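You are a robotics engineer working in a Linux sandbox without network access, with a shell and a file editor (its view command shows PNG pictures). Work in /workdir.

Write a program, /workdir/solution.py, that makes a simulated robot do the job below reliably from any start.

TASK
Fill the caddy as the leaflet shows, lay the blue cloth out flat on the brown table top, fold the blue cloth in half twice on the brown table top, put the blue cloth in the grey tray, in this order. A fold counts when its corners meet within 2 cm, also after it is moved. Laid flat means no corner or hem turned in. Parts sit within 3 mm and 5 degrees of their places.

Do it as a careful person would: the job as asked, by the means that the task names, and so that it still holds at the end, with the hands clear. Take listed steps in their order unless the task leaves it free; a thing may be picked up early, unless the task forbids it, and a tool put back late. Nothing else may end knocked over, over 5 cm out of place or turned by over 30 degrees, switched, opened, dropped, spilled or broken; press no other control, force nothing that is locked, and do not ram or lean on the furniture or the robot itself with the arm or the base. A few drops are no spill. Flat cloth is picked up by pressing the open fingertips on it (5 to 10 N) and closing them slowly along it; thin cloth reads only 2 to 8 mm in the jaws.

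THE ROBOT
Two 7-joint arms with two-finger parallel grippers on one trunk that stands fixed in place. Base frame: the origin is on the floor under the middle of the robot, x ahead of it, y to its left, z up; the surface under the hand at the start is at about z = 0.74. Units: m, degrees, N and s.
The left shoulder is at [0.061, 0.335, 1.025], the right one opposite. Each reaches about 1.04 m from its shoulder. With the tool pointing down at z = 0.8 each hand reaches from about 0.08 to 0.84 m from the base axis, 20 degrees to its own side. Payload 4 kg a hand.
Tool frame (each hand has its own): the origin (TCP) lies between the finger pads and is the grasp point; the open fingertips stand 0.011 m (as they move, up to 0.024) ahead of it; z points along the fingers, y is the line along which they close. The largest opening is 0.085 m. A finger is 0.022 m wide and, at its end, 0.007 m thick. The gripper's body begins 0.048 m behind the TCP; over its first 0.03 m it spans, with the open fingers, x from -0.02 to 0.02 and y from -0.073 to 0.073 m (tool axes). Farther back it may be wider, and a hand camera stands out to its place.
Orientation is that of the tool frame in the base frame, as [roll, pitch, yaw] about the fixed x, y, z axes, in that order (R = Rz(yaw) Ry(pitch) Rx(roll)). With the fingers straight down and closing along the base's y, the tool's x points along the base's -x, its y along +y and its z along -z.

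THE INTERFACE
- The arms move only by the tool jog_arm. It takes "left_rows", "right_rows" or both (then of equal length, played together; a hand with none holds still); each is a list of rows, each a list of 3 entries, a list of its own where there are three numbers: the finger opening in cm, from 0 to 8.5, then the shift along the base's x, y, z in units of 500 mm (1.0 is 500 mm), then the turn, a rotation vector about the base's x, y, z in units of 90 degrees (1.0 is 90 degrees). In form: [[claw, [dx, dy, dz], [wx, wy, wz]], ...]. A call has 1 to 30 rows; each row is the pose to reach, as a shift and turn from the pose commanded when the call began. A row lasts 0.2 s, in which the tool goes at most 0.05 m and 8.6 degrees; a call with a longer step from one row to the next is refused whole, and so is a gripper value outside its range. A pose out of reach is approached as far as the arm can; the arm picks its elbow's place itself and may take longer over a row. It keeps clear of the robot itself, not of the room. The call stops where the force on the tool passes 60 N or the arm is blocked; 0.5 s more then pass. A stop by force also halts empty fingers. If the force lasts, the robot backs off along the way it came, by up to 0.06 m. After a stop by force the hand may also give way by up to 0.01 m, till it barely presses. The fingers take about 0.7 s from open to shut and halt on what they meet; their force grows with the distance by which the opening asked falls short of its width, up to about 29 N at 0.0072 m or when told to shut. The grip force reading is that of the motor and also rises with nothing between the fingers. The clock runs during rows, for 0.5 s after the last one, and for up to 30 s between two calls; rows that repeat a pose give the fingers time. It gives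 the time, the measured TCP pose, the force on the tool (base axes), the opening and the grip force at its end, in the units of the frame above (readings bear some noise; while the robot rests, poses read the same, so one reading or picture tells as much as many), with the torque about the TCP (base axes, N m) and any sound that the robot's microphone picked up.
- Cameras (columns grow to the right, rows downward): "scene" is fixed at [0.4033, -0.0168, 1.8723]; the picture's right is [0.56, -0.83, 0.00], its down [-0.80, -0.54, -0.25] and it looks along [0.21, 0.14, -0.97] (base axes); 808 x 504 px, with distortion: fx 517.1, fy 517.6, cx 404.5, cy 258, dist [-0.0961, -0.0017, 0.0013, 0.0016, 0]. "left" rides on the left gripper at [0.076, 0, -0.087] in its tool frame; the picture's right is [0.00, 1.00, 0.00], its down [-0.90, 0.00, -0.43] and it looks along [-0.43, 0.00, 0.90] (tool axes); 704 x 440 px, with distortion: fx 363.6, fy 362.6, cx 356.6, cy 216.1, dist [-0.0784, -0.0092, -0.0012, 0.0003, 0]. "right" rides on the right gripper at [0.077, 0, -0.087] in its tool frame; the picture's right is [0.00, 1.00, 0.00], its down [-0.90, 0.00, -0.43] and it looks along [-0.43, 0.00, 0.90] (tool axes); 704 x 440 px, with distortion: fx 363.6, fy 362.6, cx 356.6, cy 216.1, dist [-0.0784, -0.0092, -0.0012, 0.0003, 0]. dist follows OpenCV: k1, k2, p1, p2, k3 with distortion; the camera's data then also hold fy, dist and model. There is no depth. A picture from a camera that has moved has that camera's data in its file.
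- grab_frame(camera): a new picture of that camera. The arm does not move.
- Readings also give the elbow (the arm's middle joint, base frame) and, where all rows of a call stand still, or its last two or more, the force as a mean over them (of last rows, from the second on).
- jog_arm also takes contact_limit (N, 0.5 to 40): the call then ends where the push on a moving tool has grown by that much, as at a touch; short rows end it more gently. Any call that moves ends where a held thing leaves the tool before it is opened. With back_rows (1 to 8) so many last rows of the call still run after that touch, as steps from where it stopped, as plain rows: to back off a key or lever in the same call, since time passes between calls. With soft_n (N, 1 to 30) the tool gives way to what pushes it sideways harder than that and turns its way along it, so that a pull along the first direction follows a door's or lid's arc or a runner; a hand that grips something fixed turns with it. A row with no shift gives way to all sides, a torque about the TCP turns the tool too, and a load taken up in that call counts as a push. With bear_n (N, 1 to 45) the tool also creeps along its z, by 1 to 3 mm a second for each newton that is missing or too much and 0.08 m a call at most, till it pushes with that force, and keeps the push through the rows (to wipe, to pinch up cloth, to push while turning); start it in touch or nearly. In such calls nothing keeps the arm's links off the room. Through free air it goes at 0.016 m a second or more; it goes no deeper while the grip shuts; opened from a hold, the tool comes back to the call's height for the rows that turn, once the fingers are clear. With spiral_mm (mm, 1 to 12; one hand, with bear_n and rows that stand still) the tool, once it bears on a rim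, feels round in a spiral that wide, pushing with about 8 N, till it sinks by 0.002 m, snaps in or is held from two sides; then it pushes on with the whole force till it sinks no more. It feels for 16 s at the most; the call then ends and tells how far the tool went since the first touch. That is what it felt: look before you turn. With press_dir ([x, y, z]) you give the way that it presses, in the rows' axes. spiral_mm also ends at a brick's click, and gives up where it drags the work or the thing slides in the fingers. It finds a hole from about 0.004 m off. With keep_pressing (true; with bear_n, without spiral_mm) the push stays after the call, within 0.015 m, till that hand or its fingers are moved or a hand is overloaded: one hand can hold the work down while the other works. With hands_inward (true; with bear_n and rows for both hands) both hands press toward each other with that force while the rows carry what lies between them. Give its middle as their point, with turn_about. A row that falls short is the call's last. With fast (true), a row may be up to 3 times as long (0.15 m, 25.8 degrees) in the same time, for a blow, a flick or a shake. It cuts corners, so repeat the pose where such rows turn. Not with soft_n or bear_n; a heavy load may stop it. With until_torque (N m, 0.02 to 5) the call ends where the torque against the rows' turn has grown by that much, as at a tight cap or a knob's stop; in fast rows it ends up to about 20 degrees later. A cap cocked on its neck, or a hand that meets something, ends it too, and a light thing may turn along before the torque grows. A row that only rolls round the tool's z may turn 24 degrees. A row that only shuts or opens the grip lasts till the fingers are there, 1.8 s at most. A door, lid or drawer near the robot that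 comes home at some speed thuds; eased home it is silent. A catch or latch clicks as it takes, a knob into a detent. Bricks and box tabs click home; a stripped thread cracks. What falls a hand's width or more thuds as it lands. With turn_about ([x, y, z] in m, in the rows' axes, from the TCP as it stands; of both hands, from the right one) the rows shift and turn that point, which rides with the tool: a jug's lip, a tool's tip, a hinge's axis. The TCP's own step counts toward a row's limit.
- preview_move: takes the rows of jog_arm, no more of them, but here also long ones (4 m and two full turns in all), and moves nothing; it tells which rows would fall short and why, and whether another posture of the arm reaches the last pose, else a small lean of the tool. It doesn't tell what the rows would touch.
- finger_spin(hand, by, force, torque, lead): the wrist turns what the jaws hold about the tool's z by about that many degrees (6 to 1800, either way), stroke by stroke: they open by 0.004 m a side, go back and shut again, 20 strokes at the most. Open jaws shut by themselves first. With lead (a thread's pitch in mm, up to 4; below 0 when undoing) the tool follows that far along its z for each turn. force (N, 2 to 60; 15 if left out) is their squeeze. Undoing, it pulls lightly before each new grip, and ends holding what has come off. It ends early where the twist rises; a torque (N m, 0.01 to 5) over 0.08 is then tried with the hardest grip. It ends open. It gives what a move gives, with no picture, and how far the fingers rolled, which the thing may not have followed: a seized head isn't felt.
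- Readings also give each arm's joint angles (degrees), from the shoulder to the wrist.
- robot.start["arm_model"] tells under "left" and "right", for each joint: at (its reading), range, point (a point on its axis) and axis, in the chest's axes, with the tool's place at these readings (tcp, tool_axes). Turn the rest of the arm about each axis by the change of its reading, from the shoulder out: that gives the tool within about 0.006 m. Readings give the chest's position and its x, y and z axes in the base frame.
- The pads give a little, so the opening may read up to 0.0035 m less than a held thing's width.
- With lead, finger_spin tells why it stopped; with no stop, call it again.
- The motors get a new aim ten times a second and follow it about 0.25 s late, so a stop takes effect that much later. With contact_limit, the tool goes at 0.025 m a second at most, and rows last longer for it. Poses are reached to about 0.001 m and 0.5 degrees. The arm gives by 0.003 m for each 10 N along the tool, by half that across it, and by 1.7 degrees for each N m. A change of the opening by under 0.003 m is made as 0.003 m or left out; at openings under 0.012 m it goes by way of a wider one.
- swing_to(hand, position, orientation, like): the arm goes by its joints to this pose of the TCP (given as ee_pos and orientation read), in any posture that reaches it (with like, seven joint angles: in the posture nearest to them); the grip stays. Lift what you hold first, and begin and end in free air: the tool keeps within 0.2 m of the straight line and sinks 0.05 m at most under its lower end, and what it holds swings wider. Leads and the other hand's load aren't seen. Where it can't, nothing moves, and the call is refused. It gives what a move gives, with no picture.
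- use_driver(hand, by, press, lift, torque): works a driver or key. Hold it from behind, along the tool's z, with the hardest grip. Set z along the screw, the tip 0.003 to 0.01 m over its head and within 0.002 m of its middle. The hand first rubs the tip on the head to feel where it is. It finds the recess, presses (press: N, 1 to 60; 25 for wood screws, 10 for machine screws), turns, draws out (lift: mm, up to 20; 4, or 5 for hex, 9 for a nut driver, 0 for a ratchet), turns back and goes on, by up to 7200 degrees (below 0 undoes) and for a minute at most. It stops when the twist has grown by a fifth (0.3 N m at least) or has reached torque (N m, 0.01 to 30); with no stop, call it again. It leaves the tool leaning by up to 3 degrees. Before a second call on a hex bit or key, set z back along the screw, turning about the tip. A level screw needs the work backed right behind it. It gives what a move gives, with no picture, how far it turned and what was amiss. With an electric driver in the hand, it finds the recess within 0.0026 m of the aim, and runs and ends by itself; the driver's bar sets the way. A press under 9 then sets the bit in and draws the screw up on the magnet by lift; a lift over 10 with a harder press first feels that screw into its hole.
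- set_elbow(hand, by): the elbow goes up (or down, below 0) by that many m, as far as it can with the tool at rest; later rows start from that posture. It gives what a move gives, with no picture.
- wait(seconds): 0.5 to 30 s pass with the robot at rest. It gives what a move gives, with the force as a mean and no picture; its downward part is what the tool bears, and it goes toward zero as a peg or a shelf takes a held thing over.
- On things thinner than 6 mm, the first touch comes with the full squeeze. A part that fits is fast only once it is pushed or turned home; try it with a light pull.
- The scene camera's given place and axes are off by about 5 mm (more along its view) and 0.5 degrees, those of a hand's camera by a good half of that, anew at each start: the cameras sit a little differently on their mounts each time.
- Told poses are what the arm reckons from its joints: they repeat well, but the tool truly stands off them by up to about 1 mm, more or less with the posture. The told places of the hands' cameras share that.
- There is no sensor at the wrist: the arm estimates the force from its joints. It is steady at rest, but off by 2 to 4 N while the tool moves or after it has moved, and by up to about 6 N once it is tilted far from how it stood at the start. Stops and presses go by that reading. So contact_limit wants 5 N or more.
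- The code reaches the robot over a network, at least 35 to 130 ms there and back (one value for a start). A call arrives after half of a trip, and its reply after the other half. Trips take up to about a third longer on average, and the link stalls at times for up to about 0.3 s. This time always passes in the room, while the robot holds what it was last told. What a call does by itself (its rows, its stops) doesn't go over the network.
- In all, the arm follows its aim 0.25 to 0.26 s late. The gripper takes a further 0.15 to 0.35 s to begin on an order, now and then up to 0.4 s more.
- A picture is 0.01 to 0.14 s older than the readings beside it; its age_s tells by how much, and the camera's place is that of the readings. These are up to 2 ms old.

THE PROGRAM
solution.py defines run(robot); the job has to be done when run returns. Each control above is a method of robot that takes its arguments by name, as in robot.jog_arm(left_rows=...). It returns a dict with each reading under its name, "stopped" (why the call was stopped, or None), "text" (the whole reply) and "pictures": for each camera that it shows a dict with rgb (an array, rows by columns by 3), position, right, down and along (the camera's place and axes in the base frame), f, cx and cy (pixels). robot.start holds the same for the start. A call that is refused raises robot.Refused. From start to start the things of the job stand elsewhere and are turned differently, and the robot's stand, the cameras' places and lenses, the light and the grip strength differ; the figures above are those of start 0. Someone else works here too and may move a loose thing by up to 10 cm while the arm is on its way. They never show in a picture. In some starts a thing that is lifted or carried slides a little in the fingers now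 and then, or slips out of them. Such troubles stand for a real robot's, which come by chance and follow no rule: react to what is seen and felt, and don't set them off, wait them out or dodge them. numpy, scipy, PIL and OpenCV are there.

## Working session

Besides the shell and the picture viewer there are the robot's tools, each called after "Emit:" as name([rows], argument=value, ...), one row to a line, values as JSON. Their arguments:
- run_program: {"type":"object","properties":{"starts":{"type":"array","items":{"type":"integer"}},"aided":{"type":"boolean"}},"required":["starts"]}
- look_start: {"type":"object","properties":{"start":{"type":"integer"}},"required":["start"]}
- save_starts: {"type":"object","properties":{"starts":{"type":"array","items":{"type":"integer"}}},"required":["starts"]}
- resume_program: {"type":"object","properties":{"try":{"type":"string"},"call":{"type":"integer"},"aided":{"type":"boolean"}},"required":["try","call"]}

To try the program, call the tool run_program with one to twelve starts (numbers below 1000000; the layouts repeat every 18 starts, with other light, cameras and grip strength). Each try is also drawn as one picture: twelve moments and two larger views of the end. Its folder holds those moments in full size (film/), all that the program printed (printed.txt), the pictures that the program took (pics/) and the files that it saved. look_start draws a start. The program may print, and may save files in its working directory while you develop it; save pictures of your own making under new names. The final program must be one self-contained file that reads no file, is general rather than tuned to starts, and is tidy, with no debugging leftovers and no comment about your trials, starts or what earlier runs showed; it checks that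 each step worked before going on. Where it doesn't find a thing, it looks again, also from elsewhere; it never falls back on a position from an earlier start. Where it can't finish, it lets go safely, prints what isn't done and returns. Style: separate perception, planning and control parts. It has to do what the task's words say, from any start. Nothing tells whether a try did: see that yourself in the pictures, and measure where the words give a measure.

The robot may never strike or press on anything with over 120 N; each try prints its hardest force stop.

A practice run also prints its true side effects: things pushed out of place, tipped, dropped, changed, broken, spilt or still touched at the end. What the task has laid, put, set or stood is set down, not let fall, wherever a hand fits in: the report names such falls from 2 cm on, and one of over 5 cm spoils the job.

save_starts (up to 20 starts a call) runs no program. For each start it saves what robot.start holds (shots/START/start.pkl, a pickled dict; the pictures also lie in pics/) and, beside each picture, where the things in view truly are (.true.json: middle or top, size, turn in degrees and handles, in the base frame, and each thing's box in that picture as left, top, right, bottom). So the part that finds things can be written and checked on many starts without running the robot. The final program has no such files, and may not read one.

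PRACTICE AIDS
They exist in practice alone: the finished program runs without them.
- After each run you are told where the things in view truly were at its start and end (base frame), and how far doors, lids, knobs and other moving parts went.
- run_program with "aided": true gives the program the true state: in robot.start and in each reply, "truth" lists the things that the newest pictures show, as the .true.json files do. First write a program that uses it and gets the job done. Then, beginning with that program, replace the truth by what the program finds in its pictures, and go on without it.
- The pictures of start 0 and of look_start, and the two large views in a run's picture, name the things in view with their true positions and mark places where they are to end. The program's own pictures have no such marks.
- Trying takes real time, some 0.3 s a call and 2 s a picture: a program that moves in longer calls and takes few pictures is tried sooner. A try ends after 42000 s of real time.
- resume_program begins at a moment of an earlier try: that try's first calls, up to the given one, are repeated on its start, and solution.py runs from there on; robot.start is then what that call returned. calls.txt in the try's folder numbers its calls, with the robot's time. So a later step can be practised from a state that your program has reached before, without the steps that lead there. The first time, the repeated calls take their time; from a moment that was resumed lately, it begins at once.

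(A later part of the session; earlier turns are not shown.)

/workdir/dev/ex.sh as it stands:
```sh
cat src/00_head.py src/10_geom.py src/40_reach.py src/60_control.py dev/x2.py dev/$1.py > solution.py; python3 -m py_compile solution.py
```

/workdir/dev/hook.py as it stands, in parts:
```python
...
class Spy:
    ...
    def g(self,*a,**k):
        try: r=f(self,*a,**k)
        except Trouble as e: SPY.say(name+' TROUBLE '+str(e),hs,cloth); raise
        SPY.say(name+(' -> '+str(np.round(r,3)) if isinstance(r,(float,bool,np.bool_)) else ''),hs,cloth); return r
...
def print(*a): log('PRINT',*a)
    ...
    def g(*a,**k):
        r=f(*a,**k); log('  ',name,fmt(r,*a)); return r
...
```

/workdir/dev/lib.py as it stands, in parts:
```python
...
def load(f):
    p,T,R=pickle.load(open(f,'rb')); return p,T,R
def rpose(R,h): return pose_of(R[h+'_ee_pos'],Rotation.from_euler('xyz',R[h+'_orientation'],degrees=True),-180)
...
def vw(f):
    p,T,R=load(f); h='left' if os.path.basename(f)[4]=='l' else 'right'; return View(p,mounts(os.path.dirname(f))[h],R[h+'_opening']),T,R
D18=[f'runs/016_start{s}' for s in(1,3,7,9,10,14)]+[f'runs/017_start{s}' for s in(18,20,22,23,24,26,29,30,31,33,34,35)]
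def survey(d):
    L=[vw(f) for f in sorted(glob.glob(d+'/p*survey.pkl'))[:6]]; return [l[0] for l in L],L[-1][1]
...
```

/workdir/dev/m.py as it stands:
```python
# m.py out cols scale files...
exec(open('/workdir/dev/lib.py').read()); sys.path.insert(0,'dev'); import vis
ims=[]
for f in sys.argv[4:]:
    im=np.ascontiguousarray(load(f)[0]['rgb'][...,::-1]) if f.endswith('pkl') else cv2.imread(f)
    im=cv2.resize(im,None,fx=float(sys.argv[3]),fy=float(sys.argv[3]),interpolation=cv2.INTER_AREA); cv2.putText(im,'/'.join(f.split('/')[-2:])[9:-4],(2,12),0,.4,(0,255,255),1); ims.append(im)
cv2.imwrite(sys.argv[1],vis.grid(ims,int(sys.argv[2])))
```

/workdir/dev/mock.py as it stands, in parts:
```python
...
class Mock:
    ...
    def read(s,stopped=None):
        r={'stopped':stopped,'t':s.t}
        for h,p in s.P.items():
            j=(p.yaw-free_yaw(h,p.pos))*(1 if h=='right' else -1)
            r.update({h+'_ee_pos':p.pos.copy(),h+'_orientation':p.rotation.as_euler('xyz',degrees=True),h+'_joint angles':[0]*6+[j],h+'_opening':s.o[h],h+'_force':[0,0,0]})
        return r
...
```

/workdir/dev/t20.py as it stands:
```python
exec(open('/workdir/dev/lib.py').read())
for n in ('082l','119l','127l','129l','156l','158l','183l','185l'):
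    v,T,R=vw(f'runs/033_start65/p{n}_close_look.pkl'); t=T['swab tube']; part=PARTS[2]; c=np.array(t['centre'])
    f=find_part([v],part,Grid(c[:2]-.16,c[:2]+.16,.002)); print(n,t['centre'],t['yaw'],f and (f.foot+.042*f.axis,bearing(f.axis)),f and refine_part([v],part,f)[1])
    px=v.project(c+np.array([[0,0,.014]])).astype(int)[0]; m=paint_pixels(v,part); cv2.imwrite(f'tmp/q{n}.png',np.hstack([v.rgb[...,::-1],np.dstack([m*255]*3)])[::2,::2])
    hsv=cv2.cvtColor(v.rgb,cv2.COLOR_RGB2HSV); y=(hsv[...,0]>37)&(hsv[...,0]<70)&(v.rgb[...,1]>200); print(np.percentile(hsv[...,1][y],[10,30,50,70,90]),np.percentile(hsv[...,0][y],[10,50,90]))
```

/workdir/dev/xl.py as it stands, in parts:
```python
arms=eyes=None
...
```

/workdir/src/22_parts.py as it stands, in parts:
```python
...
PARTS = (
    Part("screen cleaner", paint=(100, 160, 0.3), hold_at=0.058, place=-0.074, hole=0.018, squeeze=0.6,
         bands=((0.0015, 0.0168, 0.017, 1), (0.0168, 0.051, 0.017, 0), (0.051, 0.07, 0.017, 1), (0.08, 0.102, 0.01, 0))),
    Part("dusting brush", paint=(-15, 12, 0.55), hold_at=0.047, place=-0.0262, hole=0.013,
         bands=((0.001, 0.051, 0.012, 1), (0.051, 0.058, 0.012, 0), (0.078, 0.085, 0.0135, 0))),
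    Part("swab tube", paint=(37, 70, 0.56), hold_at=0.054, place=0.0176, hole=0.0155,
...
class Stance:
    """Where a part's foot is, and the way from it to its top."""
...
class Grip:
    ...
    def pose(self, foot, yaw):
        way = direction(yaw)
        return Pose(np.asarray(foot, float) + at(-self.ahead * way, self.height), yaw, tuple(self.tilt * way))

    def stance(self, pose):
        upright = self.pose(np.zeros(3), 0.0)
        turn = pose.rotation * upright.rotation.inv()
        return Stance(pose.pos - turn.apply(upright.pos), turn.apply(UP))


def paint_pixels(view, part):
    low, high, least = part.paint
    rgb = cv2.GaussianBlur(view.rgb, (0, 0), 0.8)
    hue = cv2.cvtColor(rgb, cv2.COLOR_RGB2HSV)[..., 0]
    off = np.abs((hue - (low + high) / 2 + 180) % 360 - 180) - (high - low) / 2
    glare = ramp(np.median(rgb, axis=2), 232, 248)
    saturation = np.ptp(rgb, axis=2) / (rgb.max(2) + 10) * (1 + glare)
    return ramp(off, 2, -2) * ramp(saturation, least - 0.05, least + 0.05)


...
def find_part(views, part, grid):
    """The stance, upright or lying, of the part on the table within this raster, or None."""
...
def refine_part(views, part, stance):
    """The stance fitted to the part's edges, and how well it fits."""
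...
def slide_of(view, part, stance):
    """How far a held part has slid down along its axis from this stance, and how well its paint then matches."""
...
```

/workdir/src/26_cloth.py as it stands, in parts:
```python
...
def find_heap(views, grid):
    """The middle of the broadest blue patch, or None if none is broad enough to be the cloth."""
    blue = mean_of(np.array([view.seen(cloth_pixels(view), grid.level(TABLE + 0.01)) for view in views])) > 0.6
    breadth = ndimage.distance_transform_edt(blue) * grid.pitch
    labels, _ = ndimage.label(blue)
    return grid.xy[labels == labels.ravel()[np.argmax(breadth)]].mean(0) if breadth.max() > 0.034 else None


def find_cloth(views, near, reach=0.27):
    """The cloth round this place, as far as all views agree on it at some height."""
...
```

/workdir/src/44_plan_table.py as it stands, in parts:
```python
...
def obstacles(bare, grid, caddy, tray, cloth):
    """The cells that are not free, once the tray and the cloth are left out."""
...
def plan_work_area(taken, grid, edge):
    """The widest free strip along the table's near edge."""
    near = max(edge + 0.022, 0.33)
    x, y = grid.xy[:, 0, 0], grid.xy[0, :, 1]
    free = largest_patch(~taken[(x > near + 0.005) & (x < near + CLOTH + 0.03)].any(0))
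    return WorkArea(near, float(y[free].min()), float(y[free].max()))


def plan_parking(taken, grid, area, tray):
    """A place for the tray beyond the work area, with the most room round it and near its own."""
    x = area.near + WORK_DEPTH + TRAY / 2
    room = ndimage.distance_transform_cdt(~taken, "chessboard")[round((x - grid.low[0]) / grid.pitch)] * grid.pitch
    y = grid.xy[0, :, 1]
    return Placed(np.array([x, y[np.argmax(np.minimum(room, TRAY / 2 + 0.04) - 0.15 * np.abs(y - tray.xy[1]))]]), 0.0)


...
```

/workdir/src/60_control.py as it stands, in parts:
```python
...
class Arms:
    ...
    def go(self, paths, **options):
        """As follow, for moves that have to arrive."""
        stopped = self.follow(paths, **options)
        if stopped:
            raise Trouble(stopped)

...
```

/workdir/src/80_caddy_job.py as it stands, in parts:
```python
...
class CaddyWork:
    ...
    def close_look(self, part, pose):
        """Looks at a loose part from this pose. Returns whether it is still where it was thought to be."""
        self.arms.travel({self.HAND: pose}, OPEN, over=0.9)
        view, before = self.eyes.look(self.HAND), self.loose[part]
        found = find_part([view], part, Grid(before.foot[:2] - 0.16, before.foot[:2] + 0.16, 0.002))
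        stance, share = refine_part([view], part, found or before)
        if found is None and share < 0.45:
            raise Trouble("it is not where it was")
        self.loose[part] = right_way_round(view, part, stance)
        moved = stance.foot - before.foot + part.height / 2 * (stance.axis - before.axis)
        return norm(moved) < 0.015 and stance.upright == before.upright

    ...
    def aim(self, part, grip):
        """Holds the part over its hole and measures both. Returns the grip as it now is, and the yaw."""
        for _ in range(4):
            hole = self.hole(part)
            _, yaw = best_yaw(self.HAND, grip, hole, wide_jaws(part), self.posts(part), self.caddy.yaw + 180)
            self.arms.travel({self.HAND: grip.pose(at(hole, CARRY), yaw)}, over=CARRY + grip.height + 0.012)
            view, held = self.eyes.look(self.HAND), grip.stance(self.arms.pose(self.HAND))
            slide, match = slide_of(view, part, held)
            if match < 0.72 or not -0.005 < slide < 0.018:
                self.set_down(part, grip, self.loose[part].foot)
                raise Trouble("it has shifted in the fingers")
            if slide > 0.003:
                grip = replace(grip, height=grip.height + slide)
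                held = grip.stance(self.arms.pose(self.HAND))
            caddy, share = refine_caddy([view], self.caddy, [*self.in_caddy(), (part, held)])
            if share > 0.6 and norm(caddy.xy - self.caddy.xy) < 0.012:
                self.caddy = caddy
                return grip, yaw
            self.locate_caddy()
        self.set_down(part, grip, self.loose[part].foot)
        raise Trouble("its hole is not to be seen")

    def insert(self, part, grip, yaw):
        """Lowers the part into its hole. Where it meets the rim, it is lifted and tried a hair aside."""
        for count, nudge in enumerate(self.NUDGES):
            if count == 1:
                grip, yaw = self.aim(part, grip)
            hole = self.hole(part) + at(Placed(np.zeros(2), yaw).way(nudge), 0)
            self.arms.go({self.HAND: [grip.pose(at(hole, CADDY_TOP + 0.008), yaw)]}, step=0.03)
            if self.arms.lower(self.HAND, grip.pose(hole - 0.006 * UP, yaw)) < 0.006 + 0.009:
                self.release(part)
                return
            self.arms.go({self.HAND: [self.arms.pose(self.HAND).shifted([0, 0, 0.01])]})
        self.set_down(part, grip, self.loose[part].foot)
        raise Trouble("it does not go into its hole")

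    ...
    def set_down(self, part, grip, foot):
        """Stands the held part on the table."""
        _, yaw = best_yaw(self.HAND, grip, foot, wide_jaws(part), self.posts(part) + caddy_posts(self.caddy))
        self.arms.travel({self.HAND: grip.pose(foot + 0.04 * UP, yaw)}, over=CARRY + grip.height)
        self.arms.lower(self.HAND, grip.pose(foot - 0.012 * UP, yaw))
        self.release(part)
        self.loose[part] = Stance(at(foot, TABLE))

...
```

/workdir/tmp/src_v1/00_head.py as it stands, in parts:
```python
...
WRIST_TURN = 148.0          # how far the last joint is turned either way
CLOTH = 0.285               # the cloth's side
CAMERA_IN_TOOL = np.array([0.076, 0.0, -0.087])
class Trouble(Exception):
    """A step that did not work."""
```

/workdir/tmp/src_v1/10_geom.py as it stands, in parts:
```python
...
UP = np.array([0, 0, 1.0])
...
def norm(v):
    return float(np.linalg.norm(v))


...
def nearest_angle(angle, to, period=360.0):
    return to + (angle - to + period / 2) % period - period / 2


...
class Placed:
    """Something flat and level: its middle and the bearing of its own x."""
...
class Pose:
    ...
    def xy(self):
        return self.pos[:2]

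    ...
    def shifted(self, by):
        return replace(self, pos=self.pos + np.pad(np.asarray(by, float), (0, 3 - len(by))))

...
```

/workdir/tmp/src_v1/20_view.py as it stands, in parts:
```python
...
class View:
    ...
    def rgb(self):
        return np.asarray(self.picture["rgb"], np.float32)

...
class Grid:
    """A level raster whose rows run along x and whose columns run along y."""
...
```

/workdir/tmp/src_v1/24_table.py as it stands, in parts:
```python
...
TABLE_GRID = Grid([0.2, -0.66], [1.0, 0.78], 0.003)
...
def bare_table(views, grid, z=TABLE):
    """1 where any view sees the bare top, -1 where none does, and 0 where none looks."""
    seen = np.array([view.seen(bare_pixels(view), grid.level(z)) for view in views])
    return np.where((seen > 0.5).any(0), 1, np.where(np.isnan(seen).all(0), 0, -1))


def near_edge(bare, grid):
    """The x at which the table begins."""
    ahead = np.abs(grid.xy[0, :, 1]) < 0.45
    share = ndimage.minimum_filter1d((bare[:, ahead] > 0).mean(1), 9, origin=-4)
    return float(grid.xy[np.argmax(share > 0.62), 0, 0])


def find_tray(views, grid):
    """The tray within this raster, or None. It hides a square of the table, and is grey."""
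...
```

```bash
cd /workdir; python3 - <<'E'
def sub(f,a,b):
    s=open(f).read(); assert a in s,(f,a); open(f,'w').write(s.replace(a,b))
sub('src/22_parts.py',"(1 + glare)","(1 + 1.8 * glare)")
sub('src/80_caddy_job.py',"""        stance, share = refine_part([view], part, found or before)
        if found is None and share < 0.45:""","""        stance, share = max((refine_part([view], part, guess) for guess in (found, before) if guess),
                            key=lambda fit: fit[1] + 0.2 * (fit[0].upright == (found or before).upright))
        if share < (0.33 if found else 0.45):""")
E
cat > dev/sub.py <<'E'
def sub(f,a,b):
    f='/workdir/'+f; s=open(f).read(); assert a in s,(f,a); open(f,'w').write(s.replace(a,b))
E
python3 dev/t20.py 2>/dev/null | grep -v '^\['; cat > dev/t21.py <<'E'
exec(open('/workdir/dev/lib.py').read())
# close looks: share of the found stance and its error
S=[]
for d in sorted(glob.glob('runs/033_*')):
    k=0
    for f in sorted(glob.glob(d+'/p*close_look.pkl')):
        v,T,R=vw(f); part=min(PARTS,key=lambda p:norm(np.array(T[p.name]['centre'][:2])-R['left_ee_pos'][:2])); t=T[part.name]; c=np.array(t['centre'])
        s=find_part([v],part,Grid(c[:2]-.16,c[:2]+.16,.002))
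        if s is None: print(f,'none'); continue
        s,sh=refine_part([v],part,s); e=norm((s.foot+part.height/2*s.axis-c)[:2])*1e3; S.append((sh,e,f[9:21],part.name[:5],t['tilt']))
print(*[f'{a:.2f} {b:.1f} {c} {d} {e}' for a,b,c,d,e in sorted(S)[:6]+sorted(S,key=lambda s:-s[1])[:4]],sep='\n')
E
python3 dev/t21.py; python3 dev/m.py tmp/a.png 4 0.6 runs/033_start54/p0{49l_close_look,53l_aim,70l_aim,89l_aim}.pkl runs/033_start54/p108l_aim.pkl runs/033_start59/p0{49l_close_look,53l_aim,70l_aim}.pkl; python3 - <<'E'
exec(open('/workdir/dev/lib.py').read())
for f in ['54/p053','54/p070','54/p089','54/p108','59/p053','59/p070','60/p053']:
    p,T,R=load(f'runs/033_start{f}l_aim.pkl'); t=T['putty tub']; print(f,t['centre'],t['tilt'],np.round(R['left_ee_pos'],3),np.round(R['left_orientation']),R['left_opening'],R['left_finger_force'])
E
sed -n 49,100p runs/033_start56/calls.txt | tr '\n' ';'; ls runs/033_start56/*.pkl | head -32| xargs -n1 basename | tr '\n' ' '
```

```text
082l [0.575, 0.51, 0.755] -146.0 (array([0.58, 0.51, 0.75]), 119.99999999999999) 0.7931034482758621
119l [0.574, 0.51, 0.755] -145.0 (array([0.57, 0.51, 0.75]), 119.99999999999999) 0.7413793103448276
127l [0.563, 0.217, 0.755] 108.0 (array([0.57, 0.22, 0.75]), 14.999999999999998) 0.896551724137931
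129l [0.563, 0.217, 0.755] 108.0 (array([0.56, 0.22, 0.75]), 14.999999999999998) 0.9482758620689655
156l [0.563, 0.217, 0.755] 108.0 (array([0.57, 0.22, 0.75]), 14.999999999999998) 0.8879310344827587
158l [0.563, 0.217, 0.755] 108.0 (array([0.61, 0.23, 0.78]), 0.0) 0.25862068965517243
183l [0.563, 0.217, 0.755] 108.0 (array([0.57, 0.22, 0.75]), 14.999999999999998) 0.9051724137931034
185l [0.563, 0.217, 0.755] 108.0 (array([0.56, 0.22, 0.75]), 14.999999999999998) 0.9137931034482759
0.26 46.0 start65/p158 swab  90
0.26 50.3 start65/p200 swab  90
0.59 1.2 start54/p066 putty 0
0.60 0.2 start58/p033 dusti 0
0.60 0.4 start61/p025 dusti 0
0.62 0.7 start65/p013 scree 0
0.26 50.3 start65/p200 swab  90
0.26 46.0 start65/p158 swab  90
0.71 3.5 start63/p033 dusti 0
0.78 3.4 start63/p059 swab  0
54/p053 [0.758, 0.548, 0.891] 0 [0.76 0.55 0.91] [-180.  -16.   73.] 0.0406 23.4
54/p070 [0.757, 0.546, 0.892] 0 [0.76 0.55 0.91] [-180.  -16.   65.] 0.0406 23.0
54/p089 [0.759, 0.548, 0.891] 0 [0.76 0.55 0.91] [180. -16.  65.] 0.0406 23.2
54/p108 [0.758, 0.548, 0.89] 0 [0.76 0.55 0.91] [180. -16.  65.] 0.0406 23.6
59/p053 [0.617, 0.326, 0.892] 1 [0.62 0.33 0.91] [180.   0.  95.] 0.0405 34.6
59/p070 [0.617, 0.327, 0.891] 0 [0.62 0.33 0.91] [180.   0.  95.] 0.0405 34.3
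60/p053 [0.588, 0.449, 0.891] 1 [0.59 0.45 0.91] [180.   0.  84.] 0.0403 26.3
49 70.8 s grab_frame;50 72.6 s jog_arm;51 73.8 s jog_arm;52 75.0 s jog_arm;53 76.1 s jog_arm;54 79.7 s jog_arm;55 79.8 s grab_frame;56 81.7 s jog_arm;57 81.8 s grab_frame;58 83.8 s jog_arm;59 83.8 s grab_frame;60 88.1 s jog_arm;61 88.2 s grab_frame;62 90.3 s jog_arm;63 92.2 s jog_arm;64 95.2 s jog_arm;65 96.8 s jog_arm;66 98.0 s jog_arm;67 99.5 s jog_arm;68 102.3 s jog_arm;69 103.5 s jog_arm;70 103.6 s grab_frame;71 106.8 s jog_arm;72 108.6 s jog_arm;73 110.0 s jog_arm;74 114.1 s jog_arm;75 117.2 s jog_arm;76 118.5 s jog_arm;77 120.0 s jog_arm;78 122.4 s jog_arm;79 122.4 s grab_frame;80 124.2 s jog_arm;81 125.6 s jog_arm;82 126.9 s jog_arm;83 128.5 s jog_arm;84 131.8 s jog_arm;85 131.9 s grab_frame;86 133.4 s jog_arm;87 133.5 s grab_frame;88 135.3 s jog_arm;89 135.3 s grab_frame;90 136.9 s jog_arm;91 136.9 s grab_frame;92 140.8 s jog_arm;93 140.9 s grab_frame;94 142.6 s jog_arm;95 144.5 s jog_arm;96 147.2 s jog_arm;97 147.3 s grab_frame;98 148.6 s jog_arm;99 151.1 s jog_arm;100 152.1 s jog_arm;p003l_survey.pkl p004r_survey.pkl p006l_survey.pkl p007r_survey.pkl p009l_survey.pkl p010r_survey.pkl p013l_close_look.pkl p017l_aim.pkl p023l_check_seat.pkl p025l_close_look.pkl p029l_aim.pkl p035l_check_seat.pkl p037l_close_look.pkl p041l_aim.pkl p047l_check_seat.pkl p049l_close_look.pkl p055l_survey.pkl p057l_survey.pkl p059l_survey.pkl p061l_close_look.pkl p070l_close_look.pkl p079l_close_look.pkl p085l_survey.pkl p087l_survey.pkl p089l_survey.pkl p091l_survey.pkl p093l_close_look.pkl p097l_aim.pkl p103l_check_seat.pkl p106l_survey.pkl p107r_survey.pkl p109l_survey.pkl 
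```

View /workdir/tmp/a.png

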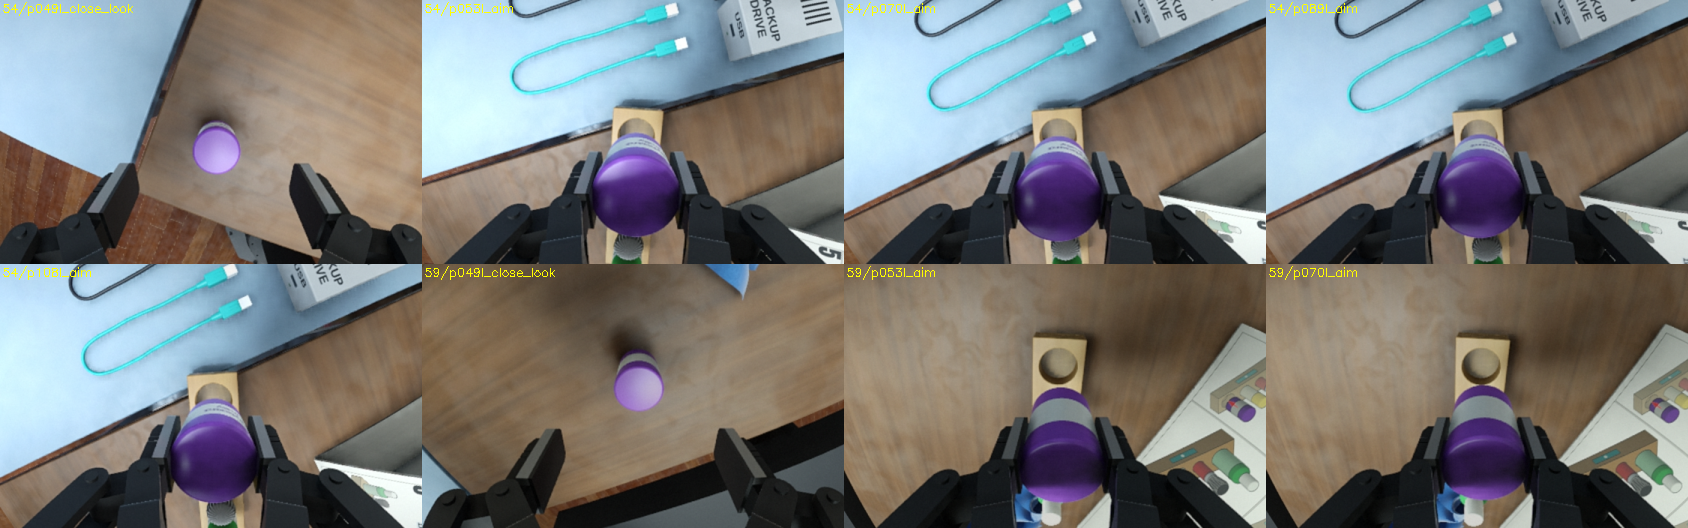

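```bash
cd /workdir; cat > dev/t22.py <<'E'
exec(open('/workdir/dev/lib.py').read())
out=[]
for f in sorted(glob.glob('runs/0[23][0-9]_*/p*l_aim.pkl')+glob.glob('runs/01[89]_*/p*l_aim.pkl')):
    v,T,R=vw(f); P=rpose(R,'left'); part=min(PARTS,key=lambda p:norm(np.array(T[p.name]['centre'])-P.pos)); t=T[part.name]
    foot=np.array([*P.xy,P.pos[2]-part.hold_at]); true=foot[2]-(t['centre'][2]-t['size'][2]/2)
    s,m=slide_of(v,part,Stance(foot)); out.append((part.name[:5],f[5:21],round(true*1e3),t['tilt'],round(s*1e3,1),round(m,2),round(norm(P.lean))))
    if '54/p053' in f or '59/p053' in f:
        cv2.imwrite(f'tmp/q{f[14:16]}.png',np.hstack([v.rgb[100:400,200:500,::-1],np.dstack([paint_pixels(v,part)[100:400,200:500]*255]*3)]).astype(np.uint8))
for n in sorted({o[0] for o in out}):
    O=[o for o in out if o[0]==n]; print(n,len(O),'err',np.percentile([o[4]-o[2] for o in O],[0,10,50,90,100]),'match',np.percentile([o[5] for o in O],[0,10,50]))
print(*[o for o in out if o[5]<.8 or abs(o[4]-o[2])>3 or abs(o[2])>3 or o[3]>2],sep='\n')
for n in('049l_close_look','055l_survey','061l_close_look','070l_close_look','079l_close_look','093l_close_look'):
    p,T,R=load(f'runs/033_start56/p{n}.pkl'); t=T['putty tub']; print(n,t['centre'],t['tilt'],np.round(R['left_ee_pos'],3),np.round(R['left_orientation']))
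E
python3 dev/t22.py; python3 dev/m.py tmp/a.png 2 1 tmp/q54.png tmp/q59.png
```

```text
dusti 19 err [-6.  -4.1 -1.5  0.1  1. ] match [0.95 0.98 0.99]
putty 21 err [-8.5 -6.   0.   9.  15.5] match [0.64 0.67 0.94]
scree 15 err [-3.5 -2.8 -1.5  0.8  4. ] match [0.84 0.86 0.88]
swab  17 err [-3.5 -1.   0.   1.7  2.5] match [0.94 0.96 0.97]
('dusti', '019_start52/p029', 14, 0, 10.0, 0.98, 0)
('dusti', '019_start52/p046', 13, 1, 7.0, 0.95, 0)
('dusti', '020_start36/p029', 1, 1, -2.5, 1.0, 0)
('putty', '020_start36/p077', -1, 179, 14.5, 0.64, 16)
('putty', '020_start36/p110', 0, 180, 9.0, 0.73, 16)
('putty', '020_start36/p115', 5, 179, 14.5, 0.86, 16)
('dusti', '033_start54/p029', 0, 0, -3.5, 0.97, 0)
('putty', '033_start54/p053', 0, 0, -6.0, 0.67, 16)
('putty', '033_start54/p070', 0, 0, -8.5, 0.81, 16)
('putty', '033_start54/p089', 0, 0, 2.5, 0.67, 16)
('putty', '033_start54/p108', 0, 0, -2.5, 0.76, 16)
('scree', '033_start59/p017', 0, 0, -3.5, 0.87, 0)
('dusti', '033_start59/p029', 1, 1, -3.5, 0.99, 0)
('swab ', '033_start59/p041', 0, 0, -3.5, 0.98, 0)
('putty', '033_start59/p053', 0, 1, -7.5, 0.94, 1)
('putty', '033_start59/p070', 0, 0, -3.5, 0.97, 0)
('putty', '033_start61/p060', 0, 0, 4.5, 0.93, 0)
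('scree', '033_start65/p017', 2, 1, 6.0, 0.88, 0)
049l_close_look [0.76, 0.407, 0.769] 0 [0.76 0.4  0.88] [-180.   -8.    6.]
055l_survey [0.636, 0.465, 0.76] 89 [0.53 0.56 1.07] [180.   0.  90.]
061l_close_look [0.636, 0.465, 0.76] 89 [0.64 0.46 0.87] [180.   0. -15.]
070l_close_look [0.643, 0.159, 0.76] 89 [0.64 0.16 0.87] [180.   0.  60.]
079l_close_look [0.641, 0.163, 0.769] 0 [0.64 0.16 0.88] [180.   0. -16.]
093l_close_look [0.636, 0.144, 0.769] 0 [0.64 0.14 0.88] [180.  -0. -19.]
```

View /workdir/tmp/a.png

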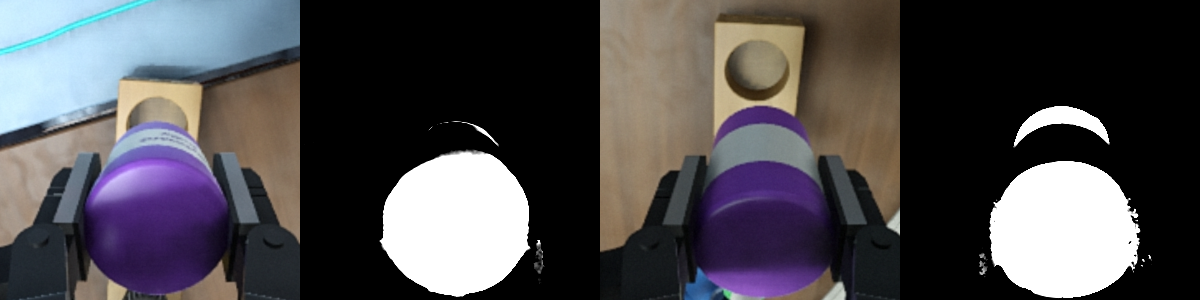

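```bash
cd /workdir; python3 - <<'E'
exec(open('dev/sub.py').read())
sub('src/80_caddy_job.py',"""            if match < 0.72 or not -0.005 < slide < 0.018:
                self.set_down(part, grip, self.loose[part].foot)
                raise Trouble("it has shifted in the fingers")
            if slide > 0.003:
                grip = replace(grip, height=grip.height + slide)
                held = grip.stance(self.arms.pose(self.HAND))
""","""            if match > 0.8 and slide > 0.0065:
                grip = replace(grip, height=grip.height + slide)
                held = grip.stance(self.arms.pose(self.HAND))
            if grip.height > part.height + 0.008:
                self.set_down(part, grip, self.loose[part].foot)
                raise Trouble("it has slid down in the fingers")
""")
sub('src/80_caddy_job.py',"CADDY_TOP + 0.008), yaw)]}, step=0.03)","CADDY_TOP + 0.016), yaw)]}, step=0.03)")
sub('src/80_caddy_job.py',"""hole - 0.006 * UP, yaw)) < 0.006 + 0.009:""","""hole - 0.01 * UP, yaw)) < 0.01 + 0.014:""")
sub('src/80_caddy_job.py',"""            self.arms.go({self.HAND: [self.arms.pose(self.HAND).shifted([0, 0, 0.01])]})""","""            self.arms.go({self.HAND: [self.arms.pose(self.HAND).shifted([0, 0, 0.016])]})""")
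sub('src/00_head.py',"CLOTH = 0.285 ","CLOTH = 0.292 ")
E
N=9 python3 dev/passes.py tmp/a.png 0.24 0.0024 runs/033_start55 runs/033_start59 runs/033_start61 runs/033_start62 runs/033_start63 2>&1 | tail -3; cat dev/passes.py
```

```text
# montage of the cloth looks of runs: passes.py out half res run_dirs...
exec(open('/workdir/dev/lib.py').read()); sys.path.insert(0,'dev'); import vis,re
def looks(d):
    fs=sorted(glob.glob(d+'/p*_look.pkl')); out=[]
    for a,b in zip(fs,fs[1:]):
        na,nb=(int(os.path.basename(f)[1:4]) for f in(a,b))
        if nb==na+1 and os.path.basename(a)[4]=='l' and os.path.basename(b)[4]=='r': out.append((a,b))
    return out
def cell(a,b,half=0.2,res=0.002,which=0):
    (va,_,_),(vb,T,_)=vw(a),vw(b); V=[va,vb]; t=T['blue cloth']; c0=np.array(t['centre'][:2]); d=os.path.dirname(a)
    g=Grid(c0-half,c0+half,res); im=np.ascontiguousarray(V[which].sample(V[which].rgb,g.level(0.745))[::-1,::-1,::-1].astype(np.uint8))
    px=lambda q:(int((c0[1]+half-q[1])/res),int((c0[0]+half-q[0])/res))
    nxt=[f for f in sorted(glob.glob(d+'/p*.pkl')) if f>b][:2]
    for f in nxt:
        if 'snap' in f and int(f.split('/p')[-1][:3])<int(b.split('/p')[-1][:3])+11:
            h='left' if f.split('/p')[-1][3]=='l' else 'right'; cv2.circle(im,px(load(f)[2][h+'_ee_pos']),4,(0,255,255) if h=='left' else (0,255,0),1)
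    for k,q in enumerate(t['own_corners']): cv2.putText(im,str(k),tuple(np.add(px(q),(-3,4))),0,0.38,(0,0,255),1)
    cv2.putText(im,f"{d.split('start')[-1]}#{os.path.basename(a)[1:4]} {t['lies_open']}",(2,10),0,0.38,(0,255,255),1)
    return im
if __name__=='__main__':
    half,res=float(sys.argv[2]),float(sys.argv[3])
    rows=[[cell(a,b,half,res) for a,b in looks(d)[:int(os.environ.get('N',9))]] for d in sys.argv[4:]]; n=max(map(len,rows)); Z=np.zeros((10,10,3),np.uint8)
    cv2.imwrite(sys.argv[1],vis.grid([c for r in rows for c in r+[Z]*(n-len(r))],n))
```

View /workdir/tmp/a.png

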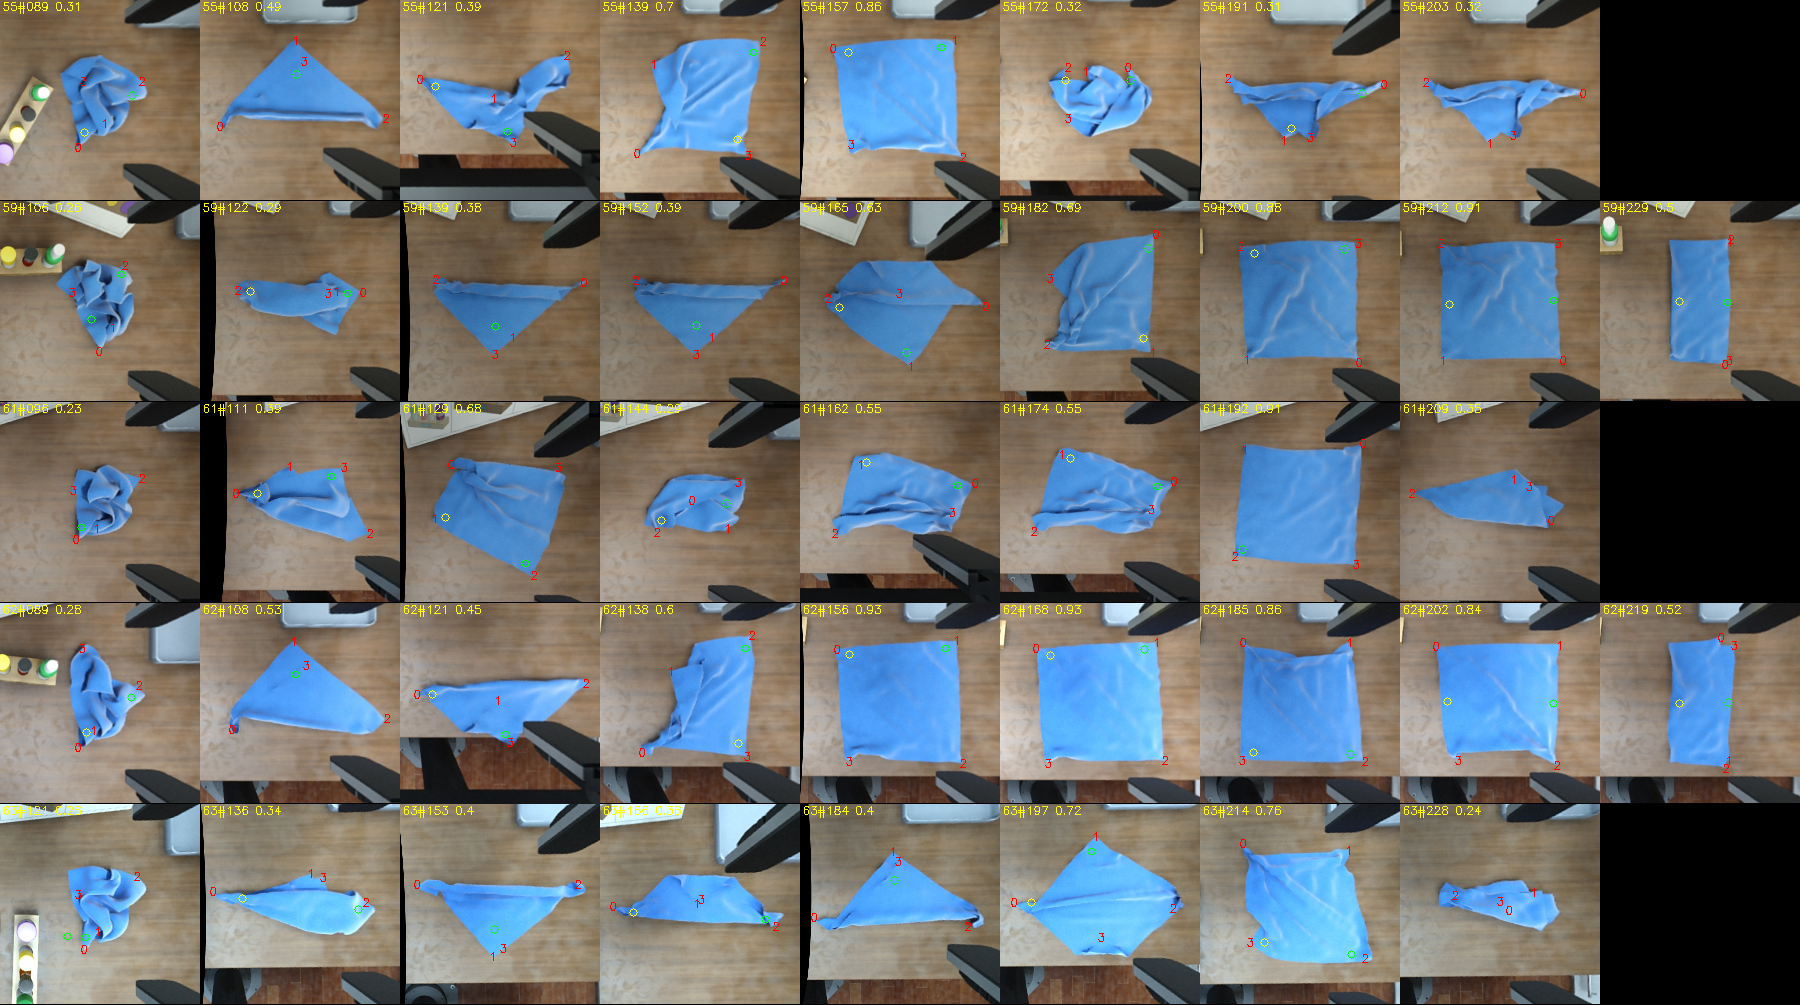

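```bash
cd /workdir; cat > dev/t23.py <<'E'
exec(open('/workdir/dev/lib.py').read())
for d in D18:
    V,T=survey(d); g=TABLE_GRID; tr=find_tray(V,g); B=bare_table(V,g); c=find_heap(V,g); cl=find_cloth(V,c); cad=Placed(np.array(T['cleaning caddy']['centre'][:2]),T['cleaning caddy']['yaw'])
    for p in PARTS: B[np.linalg.norm(g.xy-T[p.name]['centre'][:2],axis=2)<.055]=1
    tk=obstacles(B,g,cad,tr,cl); a=plan_work_area(tk,g,near_edge(B,g)); pk=plan_parking(tk,g,a,tr)
    print(d[-2:],f'near {a.near:.3f} right {a.right:.3f} left {a.left:.3f} home',tr.xy,round(nearest_angle(tr.yaw,0,90)),'park',pk.xy,f'room left of tray {a.left-tr.xy[1]-.12:.3f} right {tr.xy[1]-.12-a.right:.3f} near {tr.xy[0]-.12-a.near:.3f}')
E
python3 dev/t23.py
```

```text
t1 near 0.330 right -0.351 left 0.186 home [ 0.49 -0.12] -5 park [ 0.78 -0.12] room left of tray 0.189 right 0.108 near 0.035
t3 near 0.363 right -0.444 left 0.060 home [ 0.6  -0.26] 23 park [ 0.82 -0.26] room left of tray 0.201 right 0.063 near 0.119
t7 near 0.330 right -0.498 left 0.336 home [ 0.38 -0.26] -5 park [ 0.78 -0.31] room left of tray 0.474 right 0.120 near -0.070
t9 near 0.363 right -0.495 left 0.066 home [ 0.54 -0.34] -5 park [ 0.82 -0.34] room left of tray 0.282 right 0.039 near 0.059
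10 near 0.330 right -0.351 left 0.333 home [ 0.53 -0.14] 1 park [ 0.78 -0.14] room left of tray 0.357 right 0.087 near 0.083
14 near 0.330 right -0.402 left 0.114 home [ 0.51 -0.23] -25 park [ 0.78 -0.23] room left of tray 0.228 right 0.048 near 0.062
18 near 0.363 right -0.348 left 0.390 home [ 0.65 -0.16] 25 park [ 0.82 -0.16] room left of tray 0.432 right 0.066 near 0.170
20 near 0.330 right -0.402 left 0.138 home [ 0.53 -0.22] -9 park [ 0.78 -0.22] room left of tray 0.234 right 0.066 near 0.083
22 near 0.363 right -0.441 left 0.255 home [ 0.64 -0.24] 1 park [ 0.82 -0.24] room left of tray 0.372 right 0.084 near 0.155
23 near 0.330 right -0.402 left 0.150 home [ 0.46 -0.23] 35 park [ 0.78 -0.23] room left of tray 0.264 right 0.048 near 0.008
24 near 0.363 right -0.354 left 0.267 home [ 0.69 -0.15] 7 park [ 0.82 -0.15] room left of tray 0.294 right 0.087 near 0.209
26 near 0.366 right -0.351 left 0.198 home [ 0.52 -0.13] 7 park [ 0.82 -0.13] room left of tray 0.213 right 0.096 near 0.035
29 near 0.330 right -0.447 left 0.378 home [ 0.67 -0.37] -1 park [ 0.78 -0.3 ] room left of tray 0.633 right -0.048 near 0.215
30 near 0.330 right -0.405 left 0.183 home [ 0.55 -0.21] -17 park [ 0.78 -0.21] room left of tray 0.270 right 0.078 near 0.104
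31 near 0.366 right -0.402 left 0.222 home [ 0.59 -0.24] 3 park [ 0.82 -0.24] room left of tray 0.342 right 0.042 near 0.107
33 near 0.330 right -0.402 left 0.138 home [ 0.63 -0.2 ] -19 park [ 0.78 -0.2 ] room left of tray 0.216 right 0.084 near 0.176
34 near 0.363 right -0.297 left 0.258 home [ 0.62 -0.1 ] 5 park [ 0.82 -0.1 ] room left of tray 0.243 right 0.072 near 0.134
35 near 0.330 right -0.351 left 0.204 home [ 0.46 -0.18] 3 park [ 0.78 -0.18] room left of tray 0.267 right 0.048 near 0.014
```

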